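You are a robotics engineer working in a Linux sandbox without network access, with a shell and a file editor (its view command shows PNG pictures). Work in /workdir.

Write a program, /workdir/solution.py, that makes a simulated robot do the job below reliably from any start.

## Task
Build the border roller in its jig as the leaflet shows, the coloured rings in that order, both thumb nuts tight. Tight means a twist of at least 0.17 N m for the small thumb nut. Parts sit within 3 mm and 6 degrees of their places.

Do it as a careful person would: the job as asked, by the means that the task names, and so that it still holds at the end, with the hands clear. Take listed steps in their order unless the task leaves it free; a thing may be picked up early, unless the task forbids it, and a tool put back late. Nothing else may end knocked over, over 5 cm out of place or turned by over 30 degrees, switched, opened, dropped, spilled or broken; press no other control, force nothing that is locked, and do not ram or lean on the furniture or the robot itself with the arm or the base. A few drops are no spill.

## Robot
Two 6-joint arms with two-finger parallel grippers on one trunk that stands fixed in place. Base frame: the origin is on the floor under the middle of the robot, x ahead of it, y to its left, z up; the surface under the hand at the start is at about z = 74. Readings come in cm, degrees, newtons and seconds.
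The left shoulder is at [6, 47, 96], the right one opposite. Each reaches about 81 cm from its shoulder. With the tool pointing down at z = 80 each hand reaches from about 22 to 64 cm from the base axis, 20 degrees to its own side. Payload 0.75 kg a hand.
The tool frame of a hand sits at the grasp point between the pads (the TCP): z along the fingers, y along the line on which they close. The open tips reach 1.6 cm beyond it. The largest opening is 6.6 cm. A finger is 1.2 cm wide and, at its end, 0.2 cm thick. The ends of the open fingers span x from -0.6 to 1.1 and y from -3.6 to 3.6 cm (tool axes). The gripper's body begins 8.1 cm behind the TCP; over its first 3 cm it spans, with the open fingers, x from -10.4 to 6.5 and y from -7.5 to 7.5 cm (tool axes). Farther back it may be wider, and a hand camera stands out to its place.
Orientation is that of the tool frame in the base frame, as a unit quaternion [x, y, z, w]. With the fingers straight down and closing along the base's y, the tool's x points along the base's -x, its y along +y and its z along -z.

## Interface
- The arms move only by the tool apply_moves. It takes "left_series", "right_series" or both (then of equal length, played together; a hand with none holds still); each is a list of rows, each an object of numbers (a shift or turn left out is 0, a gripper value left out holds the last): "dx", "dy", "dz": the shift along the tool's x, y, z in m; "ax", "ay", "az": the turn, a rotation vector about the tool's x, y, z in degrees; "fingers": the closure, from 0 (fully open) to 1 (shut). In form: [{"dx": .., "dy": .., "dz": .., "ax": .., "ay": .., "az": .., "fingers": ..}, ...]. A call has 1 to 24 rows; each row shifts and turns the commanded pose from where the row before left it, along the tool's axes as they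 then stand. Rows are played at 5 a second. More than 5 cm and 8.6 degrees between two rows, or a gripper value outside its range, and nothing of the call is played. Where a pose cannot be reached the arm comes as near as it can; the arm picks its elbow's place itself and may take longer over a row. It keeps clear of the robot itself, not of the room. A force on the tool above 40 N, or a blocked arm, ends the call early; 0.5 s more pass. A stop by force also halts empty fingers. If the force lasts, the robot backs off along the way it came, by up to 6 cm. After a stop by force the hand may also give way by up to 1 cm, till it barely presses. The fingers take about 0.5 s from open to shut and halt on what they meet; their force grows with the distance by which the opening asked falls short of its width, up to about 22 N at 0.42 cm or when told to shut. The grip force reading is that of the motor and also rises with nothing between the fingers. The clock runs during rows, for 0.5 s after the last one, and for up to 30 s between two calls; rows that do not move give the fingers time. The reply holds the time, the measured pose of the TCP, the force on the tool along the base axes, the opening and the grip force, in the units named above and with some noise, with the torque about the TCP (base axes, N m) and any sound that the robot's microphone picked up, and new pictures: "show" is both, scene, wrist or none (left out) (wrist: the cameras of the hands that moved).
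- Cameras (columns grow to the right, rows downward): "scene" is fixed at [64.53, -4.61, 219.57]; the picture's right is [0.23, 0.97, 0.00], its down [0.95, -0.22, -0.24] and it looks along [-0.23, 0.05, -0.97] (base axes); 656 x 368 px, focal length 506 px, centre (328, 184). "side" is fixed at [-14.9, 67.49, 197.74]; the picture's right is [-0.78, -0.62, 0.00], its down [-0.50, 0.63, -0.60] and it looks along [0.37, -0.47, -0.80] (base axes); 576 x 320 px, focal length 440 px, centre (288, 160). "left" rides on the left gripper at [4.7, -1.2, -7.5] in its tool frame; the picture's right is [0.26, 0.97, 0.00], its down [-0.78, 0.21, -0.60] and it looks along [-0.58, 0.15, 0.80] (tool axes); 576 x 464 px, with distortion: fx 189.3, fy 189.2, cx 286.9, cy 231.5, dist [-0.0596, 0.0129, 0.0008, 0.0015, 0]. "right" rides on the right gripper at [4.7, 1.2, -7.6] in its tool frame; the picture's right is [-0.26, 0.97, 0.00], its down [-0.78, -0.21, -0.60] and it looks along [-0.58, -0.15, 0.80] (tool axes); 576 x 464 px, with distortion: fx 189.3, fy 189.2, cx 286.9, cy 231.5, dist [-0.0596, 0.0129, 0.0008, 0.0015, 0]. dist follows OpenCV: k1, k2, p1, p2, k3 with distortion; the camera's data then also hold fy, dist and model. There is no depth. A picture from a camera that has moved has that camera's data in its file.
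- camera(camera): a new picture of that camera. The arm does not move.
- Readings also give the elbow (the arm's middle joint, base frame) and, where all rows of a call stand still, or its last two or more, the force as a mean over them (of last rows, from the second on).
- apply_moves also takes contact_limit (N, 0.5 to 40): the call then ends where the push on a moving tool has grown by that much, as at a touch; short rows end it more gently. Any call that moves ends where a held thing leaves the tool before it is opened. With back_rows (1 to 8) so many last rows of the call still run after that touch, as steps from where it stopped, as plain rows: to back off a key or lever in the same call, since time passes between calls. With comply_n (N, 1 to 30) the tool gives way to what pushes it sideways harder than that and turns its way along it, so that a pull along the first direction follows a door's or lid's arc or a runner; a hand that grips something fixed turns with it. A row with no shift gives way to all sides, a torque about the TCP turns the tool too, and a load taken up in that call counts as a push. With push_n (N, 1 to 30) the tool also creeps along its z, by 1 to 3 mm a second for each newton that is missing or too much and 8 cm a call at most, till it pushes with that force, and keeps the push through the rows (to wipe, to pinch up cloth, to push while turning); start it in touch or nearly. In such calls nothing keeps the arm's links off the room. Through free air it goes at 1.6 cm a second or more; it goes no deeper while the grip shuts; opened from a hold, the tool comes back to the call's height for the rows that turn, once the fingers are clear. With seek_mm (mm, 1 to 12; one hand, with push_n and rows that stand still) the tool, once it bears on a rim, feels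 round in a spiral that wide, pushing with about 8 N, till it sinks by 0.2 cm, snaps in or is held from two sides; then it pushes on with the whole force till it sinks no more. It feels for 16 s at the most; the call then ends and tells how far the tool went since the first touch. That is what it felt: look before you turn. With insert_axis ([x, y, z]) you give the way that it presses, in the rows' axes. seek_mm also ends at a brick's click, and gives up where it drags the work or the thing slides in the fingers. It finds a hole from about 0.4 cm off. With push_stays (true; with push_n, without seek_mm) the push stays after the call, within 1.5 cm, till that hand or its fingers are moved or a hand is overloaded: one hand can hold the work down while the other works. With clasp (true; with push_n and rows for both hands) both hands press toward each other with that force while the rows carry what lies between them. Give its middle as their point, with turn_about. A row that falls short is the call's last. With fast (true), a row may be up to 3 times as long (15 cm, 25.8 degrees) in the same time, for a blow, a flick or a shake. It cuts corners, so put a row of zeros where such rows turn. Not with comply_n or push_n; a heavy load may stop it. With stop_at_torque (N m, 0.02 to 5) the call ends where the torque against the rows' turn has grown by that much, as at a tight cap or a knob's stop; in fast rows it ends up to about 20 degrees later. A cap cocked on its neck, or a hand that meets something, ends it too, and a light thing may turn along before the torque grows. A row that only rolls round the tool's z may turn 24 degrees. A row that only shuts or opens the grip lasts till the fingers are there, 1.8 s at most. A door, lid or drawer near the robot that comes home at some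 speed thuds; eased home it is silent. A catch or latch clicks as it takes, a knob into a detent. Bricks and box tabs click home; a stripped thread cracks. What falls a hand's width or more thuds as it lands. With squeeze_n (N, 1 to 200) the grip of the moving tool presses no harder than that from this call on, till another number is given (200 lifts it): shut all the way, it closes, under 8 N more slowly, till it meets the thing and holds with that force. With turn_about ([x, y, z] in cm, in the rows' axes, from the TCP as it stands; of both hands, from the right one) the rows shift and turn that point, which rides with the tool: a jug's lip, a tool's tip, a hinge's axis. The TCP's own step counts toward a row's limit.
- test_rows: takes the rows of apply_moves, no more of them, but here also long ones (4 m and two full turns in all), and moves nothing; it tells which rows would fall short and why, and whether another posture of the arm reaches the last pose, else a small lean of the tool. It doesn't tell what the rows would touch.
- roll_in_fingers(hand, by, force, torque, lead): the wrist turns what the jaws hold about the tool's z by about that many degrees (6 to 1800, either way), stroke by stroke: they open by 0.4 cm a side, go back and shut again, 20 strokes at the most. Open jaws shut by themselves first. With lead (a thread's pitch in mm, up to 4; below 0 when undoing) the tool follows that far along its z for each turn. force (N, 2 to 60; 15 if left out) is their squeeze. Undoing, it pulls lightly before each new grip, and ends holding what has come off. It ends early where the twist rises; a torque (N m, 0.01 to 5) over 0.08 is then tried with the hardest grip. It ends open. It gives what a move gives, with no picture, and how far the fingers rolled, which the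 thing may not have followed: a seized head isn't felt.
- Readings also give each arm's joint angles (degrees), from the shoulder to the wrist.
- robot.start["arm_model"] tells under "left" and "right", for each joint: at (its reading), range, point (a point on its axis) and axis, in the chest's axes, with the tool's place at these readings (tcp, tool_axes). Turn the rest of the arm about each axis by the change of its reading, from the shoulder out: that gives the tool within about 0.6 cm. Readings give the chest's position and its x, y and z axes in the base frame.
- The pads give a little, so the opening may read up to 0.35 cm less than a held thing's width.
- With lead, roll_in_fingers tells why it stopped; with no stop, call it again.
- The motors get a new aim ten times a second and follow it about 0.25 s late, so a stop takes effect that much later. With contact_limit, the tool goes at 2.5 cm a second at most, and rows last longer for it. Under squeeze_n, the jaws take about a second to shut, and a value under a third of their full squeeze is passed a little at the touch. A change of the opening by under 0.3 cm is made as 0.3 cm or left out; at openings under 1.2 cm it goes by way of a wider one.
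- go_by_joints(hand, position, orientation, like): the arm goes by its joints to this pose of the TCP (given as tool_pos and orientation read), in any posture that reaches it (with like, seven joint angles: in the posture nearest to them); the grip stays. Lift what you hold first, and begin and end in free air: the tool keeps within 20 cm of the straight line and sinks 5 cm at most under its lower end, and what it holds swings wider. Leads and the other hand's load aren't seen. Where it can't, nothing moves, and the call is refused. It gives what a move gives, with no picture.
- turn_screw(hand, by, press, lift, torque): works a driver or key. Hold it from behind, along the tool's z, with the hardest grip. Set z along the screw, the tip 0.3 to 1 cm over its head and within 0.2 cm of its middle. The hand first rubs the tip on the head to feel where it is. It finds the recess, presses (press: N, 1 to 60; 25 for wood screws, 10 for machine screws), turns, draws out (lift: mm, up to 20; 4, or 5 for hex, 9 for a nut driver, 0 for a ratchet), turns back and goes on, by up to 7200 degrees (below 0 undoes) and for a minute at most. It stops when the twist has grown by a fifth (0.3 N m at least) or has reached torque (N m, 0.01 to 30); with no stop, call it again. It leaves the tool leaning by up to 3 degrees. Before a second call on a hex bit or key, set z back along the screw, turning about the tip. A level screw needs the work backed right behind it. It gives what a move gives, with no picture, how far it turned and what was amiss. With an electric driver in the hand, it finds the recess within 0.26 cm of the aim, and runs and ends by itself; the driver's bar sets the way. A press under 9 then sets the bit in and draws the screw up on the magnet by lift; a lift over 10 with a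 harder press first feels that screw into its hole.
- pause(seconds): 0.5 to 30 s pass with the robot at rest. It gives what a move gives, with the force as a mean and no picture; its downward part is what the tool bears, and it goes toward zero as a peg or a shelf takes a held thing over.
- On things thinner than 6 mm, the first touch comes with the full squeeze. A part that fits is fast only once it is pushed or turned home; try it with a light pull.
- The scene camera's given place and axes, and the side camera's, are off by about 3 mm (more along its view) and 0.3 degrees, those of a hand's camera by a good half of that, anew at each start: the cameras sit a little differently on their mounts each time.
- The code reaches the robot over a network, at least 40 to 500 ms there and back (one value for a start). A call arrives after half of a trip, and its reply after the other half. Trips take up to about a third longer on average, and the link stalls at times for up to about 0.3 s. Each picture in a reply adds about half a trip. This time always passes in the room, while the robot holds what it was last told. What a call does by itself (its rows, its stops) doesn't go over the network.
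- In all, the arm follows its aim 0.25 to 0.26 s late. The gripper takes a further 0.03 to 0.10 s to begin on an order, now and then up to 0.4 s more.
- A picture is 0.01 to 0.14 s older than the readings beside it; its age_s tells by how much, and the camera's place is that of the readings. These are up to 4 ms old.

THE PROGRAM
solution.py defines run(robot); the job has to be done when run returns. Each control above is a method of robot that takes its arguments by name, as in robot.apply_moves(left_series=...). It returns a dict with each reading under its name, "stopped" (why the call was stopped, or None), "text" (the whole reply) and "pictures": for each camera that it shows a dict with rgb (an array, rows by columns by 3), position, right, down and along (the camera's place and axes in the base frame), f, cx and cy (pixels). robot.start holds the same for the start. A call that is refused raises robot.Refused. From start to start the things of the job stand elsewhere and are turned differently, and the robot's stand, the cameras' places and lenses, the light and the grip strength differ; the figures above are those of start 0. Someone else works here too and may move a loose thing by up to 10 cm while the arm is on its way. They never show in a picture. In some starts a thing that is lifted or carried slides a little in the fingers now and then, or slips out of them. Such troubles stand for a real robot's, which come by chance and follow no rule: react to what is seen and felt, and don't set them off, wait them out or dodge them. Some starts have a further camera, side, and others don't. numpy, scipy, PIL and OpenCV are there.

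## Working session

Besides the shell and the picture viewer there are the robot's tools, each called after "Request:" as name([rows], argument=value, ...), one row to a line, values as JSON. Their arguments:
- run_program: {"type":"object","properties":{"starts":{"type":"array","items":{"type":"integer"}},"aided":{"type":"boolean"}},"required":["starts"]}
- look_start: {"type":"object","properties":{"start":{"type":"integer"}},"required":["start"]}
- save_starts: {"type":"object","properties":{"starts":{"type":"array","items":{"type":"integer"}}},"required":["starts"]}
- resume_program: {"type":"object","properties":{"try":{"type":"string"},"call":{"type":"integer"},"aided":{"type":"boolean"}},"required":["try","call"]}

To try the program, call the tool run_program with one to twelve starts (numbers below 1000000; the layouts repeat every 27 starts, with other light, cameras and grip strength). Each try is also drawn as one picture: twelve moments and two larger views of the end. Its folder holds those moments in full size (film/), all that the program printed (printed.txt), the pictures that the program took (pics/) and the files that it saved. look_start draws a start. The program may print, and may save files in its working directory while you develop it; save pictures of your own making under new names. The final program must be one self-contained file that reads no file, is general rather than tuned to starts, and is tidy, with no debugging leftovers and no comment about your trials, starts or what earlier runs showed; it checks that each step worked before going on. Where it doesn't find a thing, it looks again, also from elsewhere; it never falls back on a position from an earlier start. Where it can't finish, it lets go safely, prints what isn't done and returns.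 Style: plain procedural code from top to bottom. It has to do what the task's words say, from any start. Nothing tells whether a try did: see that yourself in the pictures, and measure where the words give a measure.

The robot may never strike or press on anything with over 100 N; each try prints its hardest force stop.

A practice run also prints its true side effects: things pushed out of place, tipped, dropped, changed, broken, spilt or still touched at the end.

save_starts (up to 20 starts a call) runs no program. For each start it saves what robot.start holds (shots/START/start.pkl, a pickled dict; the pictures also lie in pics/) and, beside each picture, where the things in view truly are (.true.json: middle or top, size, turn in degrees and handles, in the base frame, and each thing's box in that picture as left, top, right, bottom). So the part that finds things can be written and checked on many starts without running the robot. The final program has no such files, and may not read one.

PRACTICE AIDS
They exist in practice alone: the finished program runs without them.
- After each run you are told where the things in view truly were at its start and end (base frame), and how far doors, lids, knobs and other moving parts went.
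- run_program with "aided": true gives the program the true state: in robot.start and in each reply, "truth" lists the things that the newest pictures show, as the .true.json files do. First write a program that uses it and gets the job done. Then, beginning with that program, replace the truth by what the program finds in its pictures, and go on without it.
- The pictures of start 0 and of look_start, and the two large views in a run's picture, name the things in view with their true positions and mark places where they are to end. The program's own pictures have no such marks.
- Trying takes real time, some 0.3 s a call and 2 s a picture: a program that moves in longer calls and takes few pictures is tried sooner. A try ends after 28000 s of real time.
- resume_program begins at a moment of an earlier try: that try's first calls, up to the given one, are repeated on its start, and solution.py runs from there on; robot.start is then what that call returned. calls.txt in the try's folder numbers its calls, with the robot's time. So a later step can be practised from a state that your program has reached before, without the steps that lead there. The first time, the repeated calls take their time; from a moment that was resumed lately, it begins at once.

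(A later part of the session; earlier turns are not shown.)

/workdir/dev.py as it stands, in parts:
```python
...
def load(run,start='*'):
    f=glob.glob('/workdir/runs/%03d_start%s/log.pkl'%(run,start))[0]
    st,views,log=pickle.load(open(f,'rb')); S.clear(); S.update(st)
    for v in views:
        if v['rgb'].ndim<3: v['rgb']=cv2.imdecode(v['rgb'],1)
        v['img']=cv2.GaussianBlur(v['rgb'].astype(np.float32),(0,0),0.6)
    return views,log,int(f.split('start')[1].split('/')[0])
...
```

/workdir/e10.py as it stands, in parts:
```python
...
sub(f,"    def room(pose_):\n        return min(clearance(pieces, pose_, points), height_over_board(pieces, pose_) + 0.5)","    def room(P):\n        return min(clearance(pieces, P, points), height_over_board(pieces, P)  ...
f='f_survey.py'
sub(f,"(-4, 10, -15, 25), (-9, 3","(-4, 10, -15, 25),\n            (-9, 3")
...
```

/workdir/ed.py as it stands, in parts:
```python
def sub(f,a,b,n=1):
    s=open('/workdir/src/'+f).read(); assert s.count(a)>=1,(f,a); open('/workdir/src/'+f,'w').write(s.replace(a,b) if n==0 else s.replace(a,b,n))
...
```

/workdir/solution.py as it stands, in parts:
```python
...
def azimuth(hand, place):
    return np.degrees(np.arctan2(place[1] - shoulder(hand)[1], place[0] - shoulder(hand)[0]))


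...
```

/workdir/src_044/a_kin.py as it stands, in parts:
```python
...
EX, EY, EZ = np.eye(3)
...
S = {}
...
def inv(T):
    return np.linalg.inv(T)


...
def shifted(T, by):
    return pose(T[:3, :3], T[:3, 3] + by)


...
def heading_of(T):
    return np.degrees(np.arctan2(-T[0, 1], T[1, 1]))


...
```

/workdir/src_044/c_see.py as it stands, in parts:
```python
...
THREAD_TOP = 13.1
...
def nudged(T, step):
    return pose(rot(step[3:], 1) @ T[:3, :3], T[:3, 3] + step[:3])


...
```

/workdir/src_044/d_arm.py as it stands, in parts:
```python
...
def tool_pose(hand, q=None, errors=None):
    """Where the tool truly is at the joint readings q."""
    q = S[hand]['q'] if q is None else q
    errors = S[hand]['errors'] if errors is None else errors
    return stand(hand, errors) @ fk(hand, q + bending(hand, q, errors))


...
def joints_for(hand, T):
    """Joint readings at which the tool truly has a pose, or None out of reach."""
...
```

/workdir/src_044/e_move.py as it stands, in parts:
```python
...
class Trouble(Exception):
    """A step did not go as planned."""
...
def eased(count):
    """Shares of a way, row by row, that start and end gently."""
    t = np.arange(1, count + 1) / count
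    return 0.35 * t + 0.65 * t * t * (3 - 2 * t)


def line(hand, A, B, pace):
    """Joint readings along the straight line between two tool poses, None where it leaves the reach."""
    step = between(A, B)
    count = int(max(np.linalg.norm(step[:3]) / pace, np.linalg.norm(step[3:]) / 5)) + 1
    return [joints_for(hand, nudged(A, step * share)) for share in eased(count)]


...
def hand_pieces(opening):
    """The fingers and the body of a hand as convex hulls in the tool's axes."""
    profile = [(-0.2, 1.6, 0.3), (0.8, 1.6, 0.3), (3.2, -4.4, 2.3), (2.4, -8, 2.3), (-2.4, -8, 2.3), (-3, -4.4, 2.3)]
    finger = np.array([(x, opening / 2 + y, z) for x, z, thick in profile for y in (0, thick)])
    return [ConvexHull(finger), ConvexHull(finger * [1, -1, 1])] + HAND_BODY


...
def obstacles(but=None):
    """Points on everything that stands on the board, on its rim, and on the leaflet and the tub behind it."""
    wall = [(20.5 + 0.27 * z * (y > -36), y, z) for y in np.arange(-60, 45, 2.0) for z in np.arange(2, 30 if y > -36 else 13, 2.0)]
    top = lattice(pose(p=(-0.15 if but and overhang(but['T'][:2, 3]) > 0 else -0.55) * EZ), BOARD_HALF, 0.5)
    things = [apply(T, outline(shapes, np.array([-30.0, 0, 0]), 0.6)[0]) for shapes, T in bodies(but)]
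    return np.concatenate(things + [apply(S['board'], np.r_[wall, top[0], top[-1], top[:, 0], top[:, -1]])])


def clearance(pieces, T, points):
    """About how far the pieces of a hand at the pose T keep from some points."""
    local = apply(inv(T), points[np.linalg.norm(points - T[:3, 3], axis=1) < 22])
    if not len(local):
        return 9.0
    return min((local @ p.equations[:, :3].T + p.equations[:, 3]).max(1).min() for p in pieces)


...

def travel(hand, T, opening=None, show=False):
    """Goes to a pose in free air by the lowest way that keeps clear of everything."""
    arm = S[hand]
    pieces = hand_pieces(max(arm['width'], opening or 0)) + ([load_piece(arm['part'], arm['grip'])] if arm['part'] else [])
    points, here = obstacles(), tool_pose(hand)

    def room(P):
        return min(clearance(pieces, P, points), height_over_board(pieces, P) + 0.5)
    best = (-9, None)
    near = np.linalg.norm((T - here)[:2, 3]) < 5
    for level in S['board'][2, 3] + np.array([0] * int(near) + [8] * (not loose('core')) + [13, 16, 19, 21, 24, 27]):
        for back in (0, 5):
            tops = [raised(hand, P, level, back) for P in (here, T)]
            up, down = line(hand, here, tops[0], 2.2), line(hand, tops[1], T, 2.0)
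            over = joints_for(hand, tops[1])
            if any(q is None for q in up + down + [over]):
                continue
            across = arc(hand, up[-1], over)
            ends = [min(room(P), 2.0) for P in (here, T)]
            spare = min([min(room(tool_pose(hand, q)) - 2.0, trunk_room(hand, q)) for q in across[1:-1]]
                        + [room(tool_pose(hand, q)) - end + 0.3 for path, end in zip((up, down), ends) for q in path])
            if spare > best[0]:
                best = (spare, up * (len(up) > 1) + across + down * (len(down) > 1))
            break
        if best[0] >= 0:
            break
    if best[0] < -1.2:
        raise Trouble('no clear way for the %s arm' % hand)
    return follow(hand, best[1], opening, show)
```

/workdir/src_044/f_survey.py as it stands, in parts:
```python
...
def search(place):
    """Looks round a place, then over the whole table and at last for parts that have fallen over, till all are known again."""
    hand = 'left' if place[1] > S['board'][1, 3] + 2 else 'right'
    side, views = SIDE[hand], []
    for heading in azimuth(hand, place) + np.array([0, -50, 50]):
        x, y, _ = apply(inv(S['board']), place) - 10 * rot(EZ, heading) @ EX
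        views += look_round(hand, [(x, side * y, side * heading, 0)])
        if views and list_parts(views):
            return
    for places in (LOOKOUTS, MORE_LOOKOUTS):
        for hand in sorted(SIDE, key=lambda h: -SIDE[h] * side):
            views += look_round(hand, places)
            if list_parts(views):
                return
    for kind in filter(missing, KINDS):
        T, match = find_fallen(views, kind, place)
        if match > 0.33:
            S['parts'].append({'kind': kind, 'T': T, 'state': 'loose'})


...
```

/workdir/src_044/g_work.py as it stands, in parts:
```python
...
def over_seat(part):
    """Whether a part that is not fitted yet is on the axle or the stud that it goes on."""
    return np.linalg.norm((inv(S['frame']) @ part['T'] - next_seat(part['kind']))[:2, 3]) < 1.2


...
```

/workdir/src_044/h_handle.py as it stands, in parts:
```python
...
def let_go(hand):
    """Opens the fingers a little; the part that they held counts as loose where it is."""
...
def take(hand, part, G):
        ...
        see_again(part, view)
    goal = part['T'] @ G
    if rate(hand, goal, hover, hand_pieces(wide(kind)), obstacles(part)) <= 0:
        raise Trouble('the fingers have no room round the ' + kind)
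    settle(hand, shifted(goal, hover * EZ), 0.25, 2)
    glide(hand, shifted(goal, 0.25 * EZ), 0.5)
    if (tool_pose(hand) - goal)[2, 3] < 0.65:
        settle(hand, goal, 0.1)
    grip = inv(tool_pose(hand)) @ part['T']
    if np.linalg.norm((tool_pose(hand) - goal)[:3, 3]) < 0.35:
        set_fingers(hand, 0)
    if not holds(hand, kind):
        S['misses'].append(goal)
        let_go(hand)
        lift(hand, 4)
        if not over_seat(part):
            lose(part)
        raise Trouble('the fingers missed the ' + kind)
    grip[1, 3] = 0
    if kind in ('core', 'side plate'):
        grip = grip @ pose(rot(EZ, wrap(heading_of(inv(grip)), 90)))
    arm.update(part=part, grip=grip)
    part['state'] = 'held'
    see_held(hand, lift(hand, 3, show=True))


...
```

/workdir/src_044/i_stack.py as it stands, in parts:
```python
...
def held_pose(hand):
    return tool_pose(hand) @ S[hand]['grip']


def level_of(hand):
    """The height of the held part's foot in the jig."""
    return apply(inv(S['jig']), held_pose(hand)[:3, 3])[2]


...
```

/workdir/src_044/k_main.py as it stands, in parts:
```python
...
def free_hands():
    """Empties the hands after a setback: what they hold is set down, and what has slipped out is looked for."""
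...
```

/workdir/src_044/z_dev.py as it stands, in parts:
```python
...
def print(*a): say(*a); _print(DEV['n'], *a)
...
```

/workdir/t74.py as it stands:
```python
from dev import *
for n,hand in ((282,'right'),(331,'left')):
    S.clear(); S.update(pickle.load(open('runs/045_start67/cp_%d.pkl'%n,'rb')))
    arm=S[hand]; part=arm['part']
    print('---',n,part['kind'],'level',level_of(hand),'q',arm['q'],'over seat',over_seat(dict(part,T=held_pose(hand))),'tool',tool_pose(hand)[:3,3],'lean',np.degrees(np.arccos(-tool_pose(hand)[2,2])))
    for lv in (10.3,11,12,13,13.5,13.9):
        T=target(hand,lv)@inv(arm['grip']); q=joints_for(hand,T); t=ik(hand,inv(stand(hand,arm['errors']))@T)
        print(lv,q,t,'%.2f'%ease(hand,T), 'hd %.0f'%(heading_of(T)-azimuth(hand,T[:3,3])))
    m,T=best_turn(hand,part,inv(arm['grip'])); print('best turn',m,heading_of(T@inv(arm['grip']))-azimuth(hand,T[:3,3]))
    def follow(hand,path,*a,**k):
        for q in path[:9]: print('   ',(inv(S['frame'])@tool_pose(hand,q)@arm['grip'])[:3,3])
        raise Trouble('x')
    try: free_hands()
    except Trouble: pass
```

```bash
cd /workdir && cat src/d_arm.py src/j_nuts.py; python t74.py 2>&1 | head -60
```

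```text
# ---------------------------------------------------------------- the arms' errors

# Joint offsets (6), bending of shoulder, elbow and wrist (3), shift and turn of the arm's stand (6) and of its camera (6).
ERROR_SPREAD = np.array([2.5] * 6 + [0.3] * 3 + [1.0, 1.0, 0.6, 0.4, 0.4, 0.6] + [0.15] * 3 + [0.25] * 3)
FINGER_PROFILE = [(-0.3, 1.75, 0.4), (1.0, 1.75, 0.4), (3.2, -5.2, 2.5), (3.2, -8, 2.5), (-1.3, -8, 2.5), (-1.3, -5.8, 2.5)]
FINGER = np.array([(x, y, z) for x, z, thick in FINGER_PROFILE for y in (-0.1, thick)])
# The rail of the fingers, the camera, the motor, the wrist, and the box on the hand's back.
HAND_BODY = [ConvexHull(corners(*ranges)) for ranges in [
    ((-2.3, 2.3), (-7.6, 7.6), (-10.6, -7.9)), ((2.3, 6.7), (-2.6, 2.6), (-10, -7.5)), ((-4, 3.2), (-2.2, 2.2), (-14, -9)),
    ((-3.8, 3.8), (-3.8, 3.8), (-23, -13.5)), ((-12.6, -4), (-3.6, 3.6), (-15.2, -10.2))]]
HAND_CORNERS = np.concatenate([piece.points for piece in HAND_BODY])
TRUNK_EDGE = np.array([10.0, 81.3])


def levers(hand, q):
    """How far elbow, wrist and tool stand out from the shoulder."""
    elbow, wrist, T = links(hand, q)
    out = unit((wrist - shoulder(hand)) * [1, 1, 0])
    return (np.array([elbow, wrist, T[:3, 3]]) - shoulder(hand)) @ out


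def bending(hand, q, errors):
    elbow, wrist, tool = levers(hand, q)
    bends = errors[6:9] * [wrist - 45, wrist - elbow - 25, tool - wrist] / 10
    return errors[:6] + np.array([0, bends[0], bends[1], 0, bends[2], 0])


def stand(hand, errors):
    R = rot(errors[12:15], 1)
    return pose(R, shoulder(hand) + errors[9:12] - R @ shoulder(hand))


def tool_pose(hand, q=None, errors=None):
    """Where the tool truly is at the joint readings q."""
    q = S[hand]['q'] if q is None else q
    errors = S[hand]['errors'] if errors is None else errors
    return stand(hand, errors) @ fk(hand, q + bending(hand, q, errors))


def trunk_room(hand, q):
    """How much farther a hand keeps from the trunk's upper front edge than the robot insists on."""
    beyond = apply(fk(hand, q), HAND_CORNERS)[:, [0, 2]] - TRUNK_EDGE
    return np.linalg.norm(np.maximum(beyond, 0), axis=1).min() - 8.0


def joints_for(hand, T):
    """Joint readings at which the tool truly has a pose, or None out of reach."""
    errors = S[hand]['errors']
    true = ik(hand, inv(stand(hand, errors)) @ T)
    if true is None:
        return None
    q = true - bending(hand, true - errors[:6], errors)
    q = true - bending(hand, q, errors)
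    return q if np.all(q > JOINT_LOW) and np.all(np.maximum(q, true) < JOINT_HIGH) and trunk_room(hand, q) > 0 else None


def eye_pose(view, errors):
    return tool_pose(view['hand'], view['q'], errors) @ nudged(view['mount'], errors[15:])


def hand_view(hand, reply):
    """The picture of a hand's camera in a reply, with the camera's true pose and the fingers that stand in its view."""
    picture, q = reply['pictures'][hand], read_joints(hand, reply)
    view = make_view(picture, None)
    view.update(hand=hand, q=q, mount=inv(fk(hand, q)) @ camera_pose(picture), width=reply[hand + '_width'])
    view['T'] = eye_pose(view, S[hand]['errors'])
    back = inv(view['T']) @ tool_pose(hand, q)
    view['fingers'] = [ConvexHull(apply(back, (FINGER + [0, view['width'] / 2, 0]) * [1, s, 1])).equations for s in (1, -1)]
    return view


def rim_misfits(view, reach):
    """Offsets of the board's outline, found from afar as the step from wood to something else."""
    loop = BOARD_HALF * [[1, 1], [-1, 1], [-1, -1], [1, -1], [1, 1]]
    flat = np.concatenate([np.linspace(a, b, int(np.linalg.norm(b - a)))[1:-1] for a, b in zip(loop, loop[1:])])
    outward = np.c_[np.sign(flat) * (np.abs(flat) >= BOARD_HALF), np.zeros(len(flat))]
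    points = apply(S['board'], np.c_[flat, np.zeros(len(flat))])
    seen = sample(view, points[None])[1][0] & (np.linalg.norm(points - view['T'][:3, 3], axis=1) < 60)
    if seen.sum() < 4:
        return np.zeros((0, 6)), np.zeros(0), np.zeros(0)
    points, outward = points[seen], outward[seen] @ S['board'][:3, :3].T
    uv = project(view, points)
    normals = unit(project(view, points + 0.01 * np.cross(EZ, outward)) - uv)[:, ::-1] * [1, -1]
    normals *= np.sign(((project(view, points + 0.01 * outward) - uv) * normals).sum(1))[:, None]
    offsets = np.arange(-reach - 5, reach + 6)
    at = (uv[:, None] + offsets[None, :, None] * normals[:, None]).astype(np.float32)
    colour = np.log(cv2.remap(view['img'], at[..., 0], at[..., 1], cv2.INTER_LINEAR) + 3) - wood_colour(view)
    wood = likeness(colour, (-1.2, 0.5, 0, 0, 0.12))
    other = (1 - wood) * (colour[..., 1] > -1.3)
    step = np.stack([wood[:, k - 5:k].mean(1) * other[:, k + 1:k + 6].mean(1) for k in range(5, len(offsets) - 5)], 1)
    return slopes(view, points, uv, normals, S['board'][:3, 3]), offsets[5 + np.argmax(step, 1)], step.max(1) ** 2


def calibrate(hand, views, things, reaches):
    """Fits the arm's errors, and the poses of things (shapes, pose, spread), to its camera's pictures."""
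    count = len(ERROR_SPREAD)
    poses = [T for _, T, _ in things]
    spread = np.concatenate([ERROR_SPREAD] + [s for _, _, s in things] + [[0.05] * 3 + [0.12] * 3] * len(views))
    slack = np.zeros((len(views), 6))
    match = 0.0
    for reach in reaches:
        errors, rows = S[hand]['errors'], []
        for k, view in enumerate(views):
            eye = eye_pose(view, errors)
            view['T'] = nudged(eye, slack[k])
            lever = np.stack([between(eye, eye_pose(view, errors + 0.01 * e)) / 0.01 for e in np.eye(count)], 1)
            others = [(shapes, T) for (shapes, _, _), T in zip(things, poses)] + [(HANDLE, S['frame'])]
            seen = [(None, S['board'], rim_misfits(view, reach))] if not things else [
                (i, T, edge_misfits(view, things[i][0], T, others, reach)) for i, T in enumerate(poses)
                if np.linalg.norm(T[:3, 3] - eye[:3, 3]) < 45 or things[i][0] is BOARD]
            for i, T, (J, offset, weight) in seen:
                by_eye = -np.c_[J[:, :3], J[:, 3:] + np.radians(np.cross(T[:3, 3] - eye[:3, 3], J[:, :3]))]
                row = np.zeros((len(J), len(spread)))
                row[:, :count] = by_eye @ lever
                row[:, count + 6 * (len(things) + k):][:, :6] = by_eye
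                if i is not None:
                    row[:, count + 6 * i:][:, :6] = J
                rows.append((row, offset, weight))
        J, offset, weight = map(np.concatenate, zip(*rows))
        gone = np.concatenate([errors] + [between(first, T) for (_, first, _), T in zip(things, poses)] + list(slack))
        step = robust_step(J, offset, weight / max(1, reach / 3) ** 2, gone, spread, reach)
        S[hand]['errors'] = errors + step[:count]
        poses = [nudged(T, s) for T, s in zip(poses, step[count:].reshape(-1, 6))]
        slack += step[count:].reshape(-1, 6)[len(things):]
        match = (weight * (np.abs(offset - J @ step) < 0.4 * reach)).sum() / (weight.sum() + 10)
    for k, view in enumerate(views):
        view['T'] = nudged(eye_pose(view, S[hand]['errors']), slack[k])
    return poses, match


# ---------------------------------------------------------------- tightening the nuts

NUT_LEAN = 38
TIGHT_TWIST = 0.17
HARD_TWIST = 0.28


def nut_grasp(nut, heading, above=0.0):
    """The tool's pose round a nut at a heading, some way above where it grips."""
    x, y, z = nut['seat'][:3, 3]
    return shifted(grasp('nut', heading, NUT_LEAN), apply(S['frame'], [x, y, max(z, NUT_TIGHT) - 0.05 + above]))


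def stroke_ends(hand, nut):
    """The headings between which a hand can swing round a nut, clockwise from the first to the second."""
    pieces, points, middle, ends = hand_pieces(wide('nut')), obstacles(nut), azimuth(hand, nut['T'][:3, 3]), []
    for way in (1, -1):
        turn = 0
        while turn < 60 and rate(hand, nut_grasp(nut, middle + way * (turn + 5)), 2.5, pieces, points) > 0.2:
            turn += 5
        ends.append(middle + way * turn)
    return ends


def homeward(nut):
    """A small level shift toward where the jig stood at a nut's first stroke, so that the strokes don't drag the board off."""
    way = (nut.setdefault('home', S['jig']) - S['jig'])[:3, 3] * [1, 1, 0]
    return unit(way) * min(np.linalg.norm(way) / 3, 0.3)


def swing(hand, nut, start, end, show=False):
    """Swings the tool round a nut from one heading to another; it sinks a little as it goes clockwise."""
    headings, middle = start + (end - start) * eased(int(abs(end - start) / 6) + 1), azimuth(hand, nut['T'][:3, 3])
    back = homeward(nut) * S[hand]['touching']
    path = [joints_for(hand, shifted(nut_grasp(nut, heading, (heading - middle - 60) / 1500), back)) for heading in headings]
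    return follow(hand, path, show=show)


def feel_twists(hand, nut, first, last, idle=0.0):
    """Makes a stroke in steps that ends early on a tight nut; gives the twists beyond the idle one and the heading reached."""
    stops, twists = np.linspace(first, last, int((first - last) / 9) + 2), []
    for start, end in zip(stops, stops[1:]):
        swing(hand, nut, start, end)
        twists.append(S[hand]['twist'] - idle)
        if twists[-1] > HARD_TWIST or any(twist > TIGHT_TWIST for twist in twists[:-4]):
            break
    return np.array(twists), end


def see_nut(nut, view):
    """Measures the work, and how far a nut is still above the side plate."""
    see_work(view['hand'], view)
    start = S['frame'] @ pose(p=[*nut['seat'][:2, 3], (NUT_TIGHT + NUT_LOOSE) / 2])
    T, match = fit_upright(view, nut, [start], shifts(0, 1, np.arange(-0.5, 0.51, 0.04)))
    if match < 0.25:
        raise Trouble('a nut is not to be seen on its thread')
    nut['seat'][2, 3] = apply(inv(S['frame']), T[:3, 3])[2]
    return nut['seat'][2, 3] - NUT_TIGHT


def tighten(nut):
    """Turns a nut down stroke by stroke, till it is seen on the plate and has stood two hard twists or four tight ones."""
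    hand = max(SIDE, key=lambda h: np.subtract(*stroke_ends(h, nut)))
    arm, (first, last) = S[hand], stroke_ends(hand, nut)
    if first - last < 35:
        raise Trouble('no hand can turn a nut')
    use(hand)
    gap = see_nut(nut, travel(hand, nut_grasp(nut, first, 3.0), wide('nut'), show=True))
    take_aim(hand)
    glide(hand, nut_grasp(nut, first), 0.6)
    twists, end = feel_twists(hand, nut, first, last)
    idle, turned, firm = np.percentile(twists, 75), 0, 0
    for stroke in range(int(3600 / (first - last))):
        view = swing(hand, nut, end, first, show=stroke % 3 == 0 or gap < 0.15)
        gap = see_nut(nut, view) if view else gap
        if gap < 0.15 and firm >= 4:
            nut['tight'] = True
            lift(hand, 3.5)
            return
        if turned > 1100:
            break
        settle(hand, nut_grasp(nut, first), 0.18, 2)
        arm['touching'] = True
        set_fingers(hand, 0)
        if not holds(hand, 'nut'):
            raise Trouble('the fingers missed a nut')
        if gap < 0.15:
            twists, end = feel_twists(hand, nut, first, last, idle)
            turned += first - end
            firm += sum(twists.max() > twist for twist in (TIGHT_TWIST, HARD_TWIST))
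        else:
            swing(hand, nut, first, last)
            end = last
        let_go(hand)
    raise Trouble('a nut does not get tight')
--- 282 black ring level 10.001361021656763 q [ 44.59  63.44  25.93  16.12  71.41 -44.89] over seat True tool [49.06  3.05 87.19] lean 27.85980000249519
10.3 None [ 44.16  64.13  23.04  18.96  72.62 -46.44] -1.00 hd 39
11 None [ 44.16  64.57  20.82  18.79  74.3  -45.84] -1.00 hd 39
12 None [ 44.17  66.26  15.52  18.5   77.72 -44.64] -1.00 hd 39
13 None None -1.00 hd 39
13.5 None None -1.00 hd 39
13.9 None None -1.00 hd 39
best turn -1.0 -51.50033462920958
Traceback (most recent call last):
  File "/workdir/src/e_move.py", line 65, in send
    reply = note(S['robot'].apply_moves(**{hand + '_series': batch}, **pictures, **options))
                 ~^^^^^^^^^
KeyError: 'robot'

During handling of the above exception, another exception occurred:

Traceback (most recent call last):
  File "/workdir/t74.py", line 13, in <module>
    try: free_hands()
         ~~~~~~~~~~^^
  File "/workdir/src/k_main.py", line 14, in free_hands
    put_down(hand, free_spot(hand, part, inv(arm['grip'])))
    ~~~~~~~~^^^^^^^^^^^^^^^^^^^^^^^^^^^^^^^^^^^^^^^^^^^^^^^
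  File "/workdir/src/h_handle.py", line 274, in put_down
    see_held(hand, travel(hand, shifted(T, 2.5 * EZ) @ inv(arm['grip']), show=True))
                   ~~~~~~^^^^^^^^^^^^^^^^^^^^^^^^^^^^^^^^^^^^^^^^^^^^^^^^^^^^^^^^^^
  File "/workdir/src/e_move.py", line 233, in travel
    return follow(hand, best[1], opening, show)
  File "/workdir/src/e_move.py", line 100, in follow
    reply = send(hand, aims + aims[-1:] * (2 if show else 0), opening, show)
  File "/workdir/src/e_move.py", line 67, in send
    except S['robot'].Refused as refusal:
           ~^^^^^^^^^
KeyError: 'robot'
```

```bash
cd /workdir && sed -n 1,75p src/a_kin.py; cat src/x_res.py src/x_run.py build.sh; grep -n "THREAD_TOP =\|SHOULDER =\|THREAD_TOP,\|BASE" src/c_see.py src/b_edge.py | head; diff -r src src_044 | head -40
```

```text
"""Builds the border roller in its jig and tightens both thumb nuts.

The hand cameras first measure the arms' own errors against the board and find the parts by colour and outline.
Each part is then taken, measured in the fingers, threaded on in the leaflet's order and checked on its seat.
Lengths are in cm and angles in degrees; poses are 4 x 4 matrices in the base frame unless told otherwise.
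"""
from itertools import chain, takewhile

import cv2
import numpy as np
from scipy.spatial import ConvexHull
from scipy.spatial.transform import Rotation

EX, EY, EZ = np.eye(3)
SIDE = {'left': 1, 'right': -1}
UPPER_ARM = np.array([5.955, 0.0, 30.0])
FOREARM = 30.0
HAND = 19.99
JOINT_LOW = np.array([-170, -100, 24, -165, 8, -170.0])
JOINT_HIGH = np.array([170, 69.5, 165, 165, 122, 170.0])
# What is known during a run: the robot, the poses of board, jig and frame, the parts, and the state of each arm.
S = {}


# ---------------------------------------------------------------- geometry

def rot(axis, degrees):
    return cv2.Rodrigues(np.asarray(axis, float) * np.radians(degrees))[0]


def rotvec(R):
    return np.degrees(Rotation.from_matrix(R).as_rotvec())


def pose(R=np.eye(3), p=(0, 0, 0)):
    T = np.eye(4)
    T[:3, :3], T[:3, 3] = R, p
    return T


def inv(T):
    return np.linalg.inv(T)


def squared(T):
    """The pose T with its axes made exactly square to each other."""
    u, _, vt = np.linalg.svd(T[:3, :3])
    return pose(u @ vt, T[:3, 3])


def apply(T, points):
    return np.asarray(points, float) @ T[:3, :3].T + T[:3, 3]


def shifted(T, by):
    return pose(T[:3, :3], T[:3, 3] + by)


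def unit(v):
    return v / np.maximum(np.linalg.norm(v, axis=-1, keepdims=True), 1e-9)


def wrap(angle, period=360.0):
    return (angle + period / 2) % period - period / 2


def leaning(heading, lean):
    """Tool orientation with level jaws whose fingers lean from straight down toward a heading."""
    return rot(EZ, heading) @ rot(EY, 180 - lean)


def heading_of(T):
    return np.degrees(np.arctan2(-T[0, 1], T[1, 1]))


def dev_run(robot):
    restore(robot, '033_start5', 393)
    work()
def dev_run(robot):
    _run(Spy(robot))
#!/bin/sh
cd /workdir; cat src/[a-k]_*.py src/z_dev.py ${1:-src/x_run.py} > solution.py; python -m py_compile solution.py && python lint.py solution.py
src/c_see.py:48:BASE = 0.58
src/c_see.py:49:SHOULDER = 10.8
src/c_see.py:50:THREAD_TOP = 13.1
src/c_see.py:52:FRAME = [box((-1.49, 1.49), (-5.99, -3.52), (0, SHOULDER)), box((-1.49, 1.49), (-3.52, 1.5), (0, BASE)),
src/c_see.py:53:         cylinder(0.495, (BASE, SHOULDER)), cylinder(0.28, (SHOULDER, THREAD_TOP)), cylinder(0.28, (SHOULDER, THREAD_TOP), STUD)]
diff -r src/j_nuts.py src_044/j_nuts.py
27,32d26
< def homeward(nut):
<     """A small level shift toward where the jig stood at a nut's first stroke, so that the strokes don't drag the board off."""
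<     way = (nut.setdefault('home', S['jig']) - S['jig'])[:3, 3] * [1, 1, 0]
<     return unit(way) * min(np.linalg.norm(way) / 3, 0.3)
< 
< 
36,37c30
<     back = homeward(nut) * S[hand]['touching']
<     path = [joints_for(hand, shifted(nut_grasp(nut, heading, (heading - middle - 60) / 1500), back)) for heading in headings]
---
>     path = [joints_for(hand, nut_grasp(nut, heading, (heading - middle - 60) / 1500)) for heading in headings]
```

```bash
cd /workdir && ls runs | tail -20; head -20 runs/044_start58/printed.txt; tail -3 runs/044_start58/calls.txt; for s in 50 57 66 67; do echo "== $s"; cat runs/044_start$s/printed.txt; tail -1 runs/044_start$s/calls.txt; done
```

```text
043_start35
043_start40
043_start41
044_start50
044_start51
044_start52
044_start53
044_start54
044_start56
044_start57
044_start58
044_start62
044_start64
044_start66
044_start67
045_start48
045_start50
045_start57
045_start58
045_start67
Setback: the red ring is not where it was
Setback: the fingers missed the nut
Setback: the nut is out of reach
Setback: the nut is out of reach
Setback: the nut is out of reach
Setback: the fingers missed the nut
Setback: the nut is out of reach
Setback: the nut is out of reach
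Setback: the nut is out of reach
Setback: the nut is out of reach
Setback: the nut is out of reach
Setback: the nut is out of reach
Setback: the nut is out of reach
Setback: the nut is out of reach
Setback: the nut is out of reach
Setback: the nut is out of reach
Setback: the nut is out of reach
Setback: the nut is out of reach
Setback: the nut is out of reach
Setback: the nut is out of reach
827 1656.4 s apply_moves
828 1657.8 s apply_moves
829 1662.4 s apply_moves
== 50
Setback: the fingers missed the nut
The roller is built and both nuts are tight.
850 1625.4 s apply_moves
== 57
Setback: the fingers missed the nut
Setback: a pose is beyond the reach of the left arm
Setback: the left arm did not get there: stopped in row 15 (left hand): the held thing left the tool; the commanded pose is now the measured one
Setback: a pose is beyond the reach of the left arm
The roller is built and both nuts are tight.
966 1848.2 s apply_moves
== 66
Setback: the yellow ring is not where it was
Setback: the fingers missed the black ring
Setback: the fingers missed the nut
The roller is built and both nuts are tight.
899 1711.2 s apply_moves
== 67
Setback: the fingers missed the black ring
Setback: the fingers missed the nut
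Setback: the fingers missed the nut
The roller is built and both nuts are tight.
740 1506.8 s apply_moves
```

```bash
cd /workdir && sed -n 75,139p src/a_kin.py | grep -n -A8 "def nudged\|def between\|def like_before" ; python - <<'E'
from ed import sub
sub('e_move.py', '''def travel(hand, T, opening=None, show=False):
    """Goes to a pose in free air by the lowest way that keeps clear of everything."""
    arm = S[hand]
''', '''def draw_off(hand):
    """Lifts the held part straight off the axle or the stud, if it is on one, first turning it as far as the reach needs."""
    arm = S[hand]
    part, rise = arm['part'], THREAD_TOP + 0.6 - level_of(hand)
    part['T'] = held_pose(hand)
    if rise < 0.3 or not over_seat(part):
        return
    pieces, points, tool = hand_pieces(arm['width']), obstacles(part), inv(arm['grip'])
    for turn in [0] if part['kind'] == 'side plate' else sorted(range(-60, 61, 10), key=abs):
        turning = [nudged(part['T'], np.r_[0, 0, 0, share * turn * EZ]) @ tool for share in eased(abs(turn) // 5 + 1)]
        up = line(hand, turning[-1], shifted(turning[-1], rise * EZ), 0.7)
        if all(q is not None for q in up) and (turn == 0 or min(clearance(pieces, T, points) for T in turning[-1:]) > 0):
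            follow(hand, [q for q in (joints_for(hand, T) for T in turning) if q is not None] + up)
            return
    let_go(hand)
    raise Trouble('the %s arm cannot lift the %s off the frame' % (hand, part['kind']))


def travel(hand, T, opening=None, show=False):
    """Goes to a pose in free air by the lowest way that keeps clear of everything."""
    arm = S[hand]
    if arm['part']:
        draw_off(hand)
''')
sub('e_move.py', "(turn == 0 or min(clearance(pieces, T, points) for T in turning[-1:]) > 0)", "(turn == 0 or clearance(pieces, turning[-1], points) > 0)")
E
cat > t75.py <<'E'
import dev
from dev import *
for n,hand in ((282,'right'),(331,'left')):
    S.clear(); S.update(pickle.load(open('runs/045_start67/cp_%d.pkl'%n,'rb')))
    arm=S[hand]; part=arm['part']
    print('---',n,part['kind'],'level',level_of(hand),'q',arm['q'])
    def follow(hand,path,*a,**k):
        print('follow',len(path))
        for q in path[:24]:
            P=inv(S['frame'])@tool_pose(hand,q)@arm['grip']
            print('   ',P[:3,3],'hd %.0f'%heading_of(tool_pose(hand,q)),q)
        arm['q']=path[-1]
        dev.cnt+=1
        if dev.cnt>1: raise Trouble('x')
    dev.follow=follow; dev.cnt=0
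    try: dev.free_hands()
    except Trouble as t: print(t)
E
python t75.py
```

```text
2:def like_before(T, before, period):
3-    """The pose T turned about its own axis, as far as that changes nothing, to be nearest to an earlier one."""
4-    x = T[:3, :3].T @ before[:3, 0]
5-    turn = np.degrees(np.arctan2(x[1], x[0]))
6-    return T @ pose(rot(EZ, turn - wrap(turn, period) if period else turn))
7-
8-
9-def corners(x, y, z):
10-    return np.array([(a, b, c) for a in x for b in y for c in z], float)
--- 282 black ring level 10.001361021656763 q [ 44.59  63.44  25.93  16.12  71.41 -44.89]
follow 9
    [-0.08  0.03 10.  ] hd 85 [ 44.95  61.39  29.99  15.21  68.46 -42.33]
    [-0.08  0.03 10.  ] hd 81 [ 45.52  59.12  34.45  13.6   64.89 -37.97]
    [-0.08  0.03 10.  ] hd 78 [ 45.92  57.95  36.75  12.39  62.9  -34.82]
    [-0.07  0.03 10.4 ] hd 78 [ 45.93  57.83  36.23  12.3   63.52 -34.63]
    [-0.07  0.03 11.06] hd 78 [ 45.93  57.68  35.27  12.16  64.6  -34.3 ]
    [-0.07  0.03 11.85] hd 78 [ 45.93  57.56  33.98  11.98  65.95 -33.89]
    [-0.07  0.03 12.65] hd 78 [ 45.94  57.54  32.5   11.81  67.4  -33.47]
    [-0.07  0.03 13.31] hd 78 [ 45.94  57.61  31.1   11.67  68.69 -33.1 ]
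    [-0.07  0.03 13.7 ] hd 78 [ 45.94  57.69  30.18  11.58  69.49 -32.87]
follow 18
    [-1.02 -1.03 14.56] hd 78 [ 45.85  51.22  41.02  12.1   65.3  -34.18]
    [-2.45 -2.63 15.86] hd 78 [ 45.71  43.98  52.07  12.68  61.65 -35.47]
    [-3.4  -3.69 16.72] hd 78 [ 45.6   39.88  57.88  12.99  60.04 -36.12]
    [-4.27 -3.75 16.74] hd 76 [ 46.62  38.14  60.8   11.5   58.49 -32.71]
    [-5.74 -3.93 16.76] hd 72 [ 48.31  35.26  65.65   9.02  55.92 -27.04]
    [-7.63 -4.27 16.79] hd 68 [ 50.41  31.69  71.66   5.94  52.73 -20.03]
    [-9.69 -4.78 16.81] hd 64 [ 52.64  27.89  78.06   2.67  49.34 -12.56]
    [-11.67  -5.39  16.8 ] hd 61 [54.73 24.32 84.07 -0.41 46.16 -5.54]
    [-13.3   -5.96  16.77] hd 58 [56.43 21.44 88.93 -2.89 43.59  0.12]
    [-14.29  -6.34  16.74] hd 56 [57.44 19.7  91.85 -4.39 42.04  3.53]
    [-14.09  -6.05  15.71] hd 56 [57.43 21.05 91.83 -4.42 40.7   3.57]
    [-13.76  -5.56  14.04] hd 56 [57.41 23.34 91.65 -4.47 38.6   3.63]
    [-13.34  -4.96  11.92] hd 56 [57.39 26.36 91.13 -4.55 36.11  3.71]
    [-12.88  -4.29   9.59] hd 56 [57.37 29.83 90.19 -4.63 33.58  3.8 ]
    [-12.42  -3.62   7.26] hd 56 [57.35 33.44 88.85 -4.72 31.31  3.89]
    [-12.    -3.01   5.15] hd 56 [57.33 36.84 87.3  -4.8  29.47  3.97]
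    [-11.67  -2.53   3.47] hd 56 [57.31 39.61 85.82 -4.87 28.18  4.03]
    [-11.47  -2.23   2.44] hd 56 [57.3  41.33 84.82 -4.9  27.46  4.07]
x
--- 331 black ring level 9.85361445109254 q [ 42.73  65.68  26.1   34.58  71.18 -76.29]
follow 9
    [ 0.12 -0.09  9.86] hd -105 [ 43.04  62.17  33.07  34.55  66.49 -75.73]
    [ 0.12 -0.09  9.86] hd -100 [ 43.57  58.51  40.31  34.24  60.75 -73.73]
    [ 0.12 -0.09  9.86] hd -98 [ 43.97  56.59  44.07  33.89  57.36 -71.97]
    [ 0.12 -0.09 10.27] hd -98 [ 43.97  56.35  43.75  33.69  57.82 -71.59]
    [ 0.12 -0.09 10.96] hd -98 [ 43.98  55.96  43.17  33.37  58.61 -70.94]
    [ 0.12 -0.09 11.78] hd -98 [ 43.99  55.55  42.38  32.98  59.6  -70.16]
    [ 0.12 -0.09 12.61] hd -98 [ 44.    55.19  41.49  32.59  60.63 -69.35]
    [ 0.12 -0.09 13.3 ] hd -98 [ 44.    54.94  40.66  32.28  61.53 -68.67]
    [ 0.12 -0.1  13.71] hd -98 [ 44.01  54.81  40.12  32.09  62.08 -68.26]
follow 32
    [ 0.12 -0.1  15.1 ] hd -98 [ 44.02  54.5   38.06  31.47  64.06 -66.82]
    [ 0.13 -0.1  17.19] hd -98 [ 44.04  54.51  34.05  30.56  67.45 -64.48]
    [ 0.13 -0.1  18.58] hd -98 [ 44.05  54.97  30.49  29.97  70.08 -62.76]
    [-0.18 -0.08 18.39] hd -96 [ 44.59  54.42  31.44  28.64  69.8  -60.14]
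    [-0.61 -0.03 18.14] hd -93 [ 45.34  53.64  32.77  26.79  69.41 -56.49]
    [-1.15  0.04 17.85] hd -90 [ 46.29  52.68  34.43  24.47  68.92 -51.92]
    [-1.77  0.16 17.55] hd -86 [ 47.39  51.54  36.38  21.74  68.34 -46.54]
    [-2.46  0.32 17.25] hd -82 [ 48.64  50.26  38.59  18.66  67.7  -40.48]
    [-3.21  0.54 16.98] hd -77 [ 50.01  48.86  41.    15.29  66.98 -33.84]
    [-3.99  0.79 16.77] hd -72 [ 51.47  47.36  43.58  11.68  66.22 -26.74]
    [-4.78  1.09 16.61] hd -66 [ 53.    45.78  46.28   7.91  65.43 -19.3 ]
    [-5.58  1.41 16.52] hd -61 [ 54.58  44.16  49.07   4.01  64.61 -11.63]
    [-6.36  1.75 16.51] hd -55 [56.19 42.51 51.9   0.06 63.77 -3.84]
    [-7.11  2.09 16.57] hd -50 [57.79 40.87 54.73 -3.9  62.94  3.95]
    [-7.83  2.43 16.7 ] hd -45 [59.37 39.25 57.52 -7.79 62.12 11.62]
    [-8.51  2.74 16.88] hd -40 [ 60.9   37.67  60.23 -11.57  61.32  19.06]
    [-9.14  3.03 17.11] hd -35 [ 62.37  36.17  62.8  -15.18  60.56  26.16]
    [-9.72  3.28 17.38] hd -31 [ 63.73  34.77  65.22 -18.55  59.85  32.8 ]
    [-10.24   3.49  17.65] hd -28 [ 64.98  33.49  67.42 -21.63  59.2   38.86]
    [-10.7    3.66  17.92] hd -25 [ 66.09  32.35  69.37 -24.36  58.63  44.24]
    [-11.09   3.79  18.17] hd -22 [ 67.03  31.39  71.04 -26.68  58.14  48.81]
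    [-11.41   3.89  18.38] hd -21 [ 67.78  30.61  72.36 -28.53  57.75  52.46]
    [-11.63   3.96  18.54] hd -19 [ 68.32  30.06  73.31 -29.86  57.47  55.07]
    [-11.63   3.96  17.56] hd -19 [ 68.31  30.54  74.43 -30.34  56.06  55.98]
x
```

```bash
cd /workdir && python - <<'E'
from ed import sub
sub('f_survey.py', "for heading in azimuth(hand, place) + np.array([0, -50, 50]):", "for heading in azimuth(hand, place) + S['chance'].uniform(-15, 15) + np.array([0, -50, 50]):")
sub('h_handle.py', '''    grip = inv(tool_pose(hand)) @ part['T']
    if np.linalg.norm((tool_pose(hand) - goal)[:3, 3]) < 0.35:
''', '''    grip, miss = inv(tool_pose(hand)) @ part['T'], (tool_pose(hand) - goal)[:3, 3]
    if np.linalg.norm(miss) < 0.35:
''')
sub('h_handle.py', "raise Trouble('the fingers missed the ' + kind)", "raise Trouble('the fingers missed the %s; they were %s cm off their aim' % (kind, miss.round(2)))")
E
cat src/[a-k]_*.py > solution.py && python lint.py solution.py && python -m py_compile solution.py && wc solution.py && awk 'length>132' solution.py | wc -l; grep -n "def nudged" -A6 solution.py; diff solution.py solution_044.py; rm -rf src_046; cp -r src src_046; cp solution.py solution_046.py
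```

```text
 2078 13457 96797 solution.py
0
401:def nudged(T, step):
402-    return pose(rot(step[3:], 1) @ T[:3, :3], T[:3, 3] + step[:3])
403-
404-
405-def between(A, B):
406-    return np.r_[B[:3, 3] - A[:3, 3], rotvec(B[:3, :3] @ A[:3, :3].T)]
407-
1027,1044d1026
< def draw_off(hand):
<     """Lifts the held part straight off the axle or the stud, if it is on one, first turning it as far as the reach needs."""
<     arm = S[hand]
<     part, rise = arm['part'], THREAD_TOP + 0.6 - level_of(hand)
<     part['T'] = held_pose(hand)
<     if rise < 0.3 or not over_seat(part):
<         return
<     pieces, points, tool = hand_pieces(arm['width']), obstacles(part), inv(arm['grip'])
<     for turn in [0] if part['kind'] == 'side plate' else sorted(range(-60, 61, 10), key=abs):
<         turning = [nudged(part['T'], np.r_[0, 0, 0, share * turn * EZ]) @ tool for share in eased(abs(turn) // 5 + 1)]
<         up = line(hand, turning[-1], shifted(turning[-1], rise * EZ), 0.7)
<         if all(q is not None for q in up) and (turn == 0 or clearance(pieces, turning[-1], points) > 0):
<             follow(hand, [q for q in (joints_for(hand, T) for T in turning) if q is not None] + up)
<             return
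<     let_go(hand)
<     raise Trouble('the %s arm cannot lift the %s off the frame' % (hand, part['kind']))
< 
< 
1048,1049d1029
<     if arm['part']:
<         draw_off(hand)
1163c1143
<     for heading in azimuth(hand, place) + S['chance'].uniform(-15, 15) + np.array([0, -50, 50]):
---
>     for heading in azimuth(hand, place) + np.array([0, -50, 50]):
1624,1625c1604,1605
<     grip, miss = inv(tool_pose(hand)) @ part['T'], (tool_pose(hand) - goal)[:3, 3]
<     if np.linalg.norm(miss) < 0.35:
---
>     grip = inv(tool_pose(hand)) @ part['T']
>     if np.linalg.norm((tool_pose(hand) - goal)[:3, 3]) < 0.35:
1633c1613
<         raise Trouble('the fingers missed the %s; they were %s cm off their aim' % (kind, miss.round(2)))
---
>         raise Trouble('the fingers missed the ' + kind)
1913,1918d1892
< def homeward(nut):
<     """A small level shift toward where the jig stood at a nut's first stroke, so that the strokes don't drag the board off."""
<     way = (nut.setdefault('home', S['jig']) - S['jig'])[:3, 3] * [1, 1, 0]
<     return unit(way) * min(np.linalg.norm(way) / 3, 0.3)
< 
< 
1922,1923c1896
<     back = homeward(nut) * S[hand]['touching']
<     path = [joints_for(hand, shifted(nut_grasp(nut, heading, (heading - middle - 60) / 1500), back)) for heading in headings]
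---
>     path = [joints_for(hand, nut_grasp(nut, heading, (heading - middle - 60) / 1500)) for heading in headings]
```

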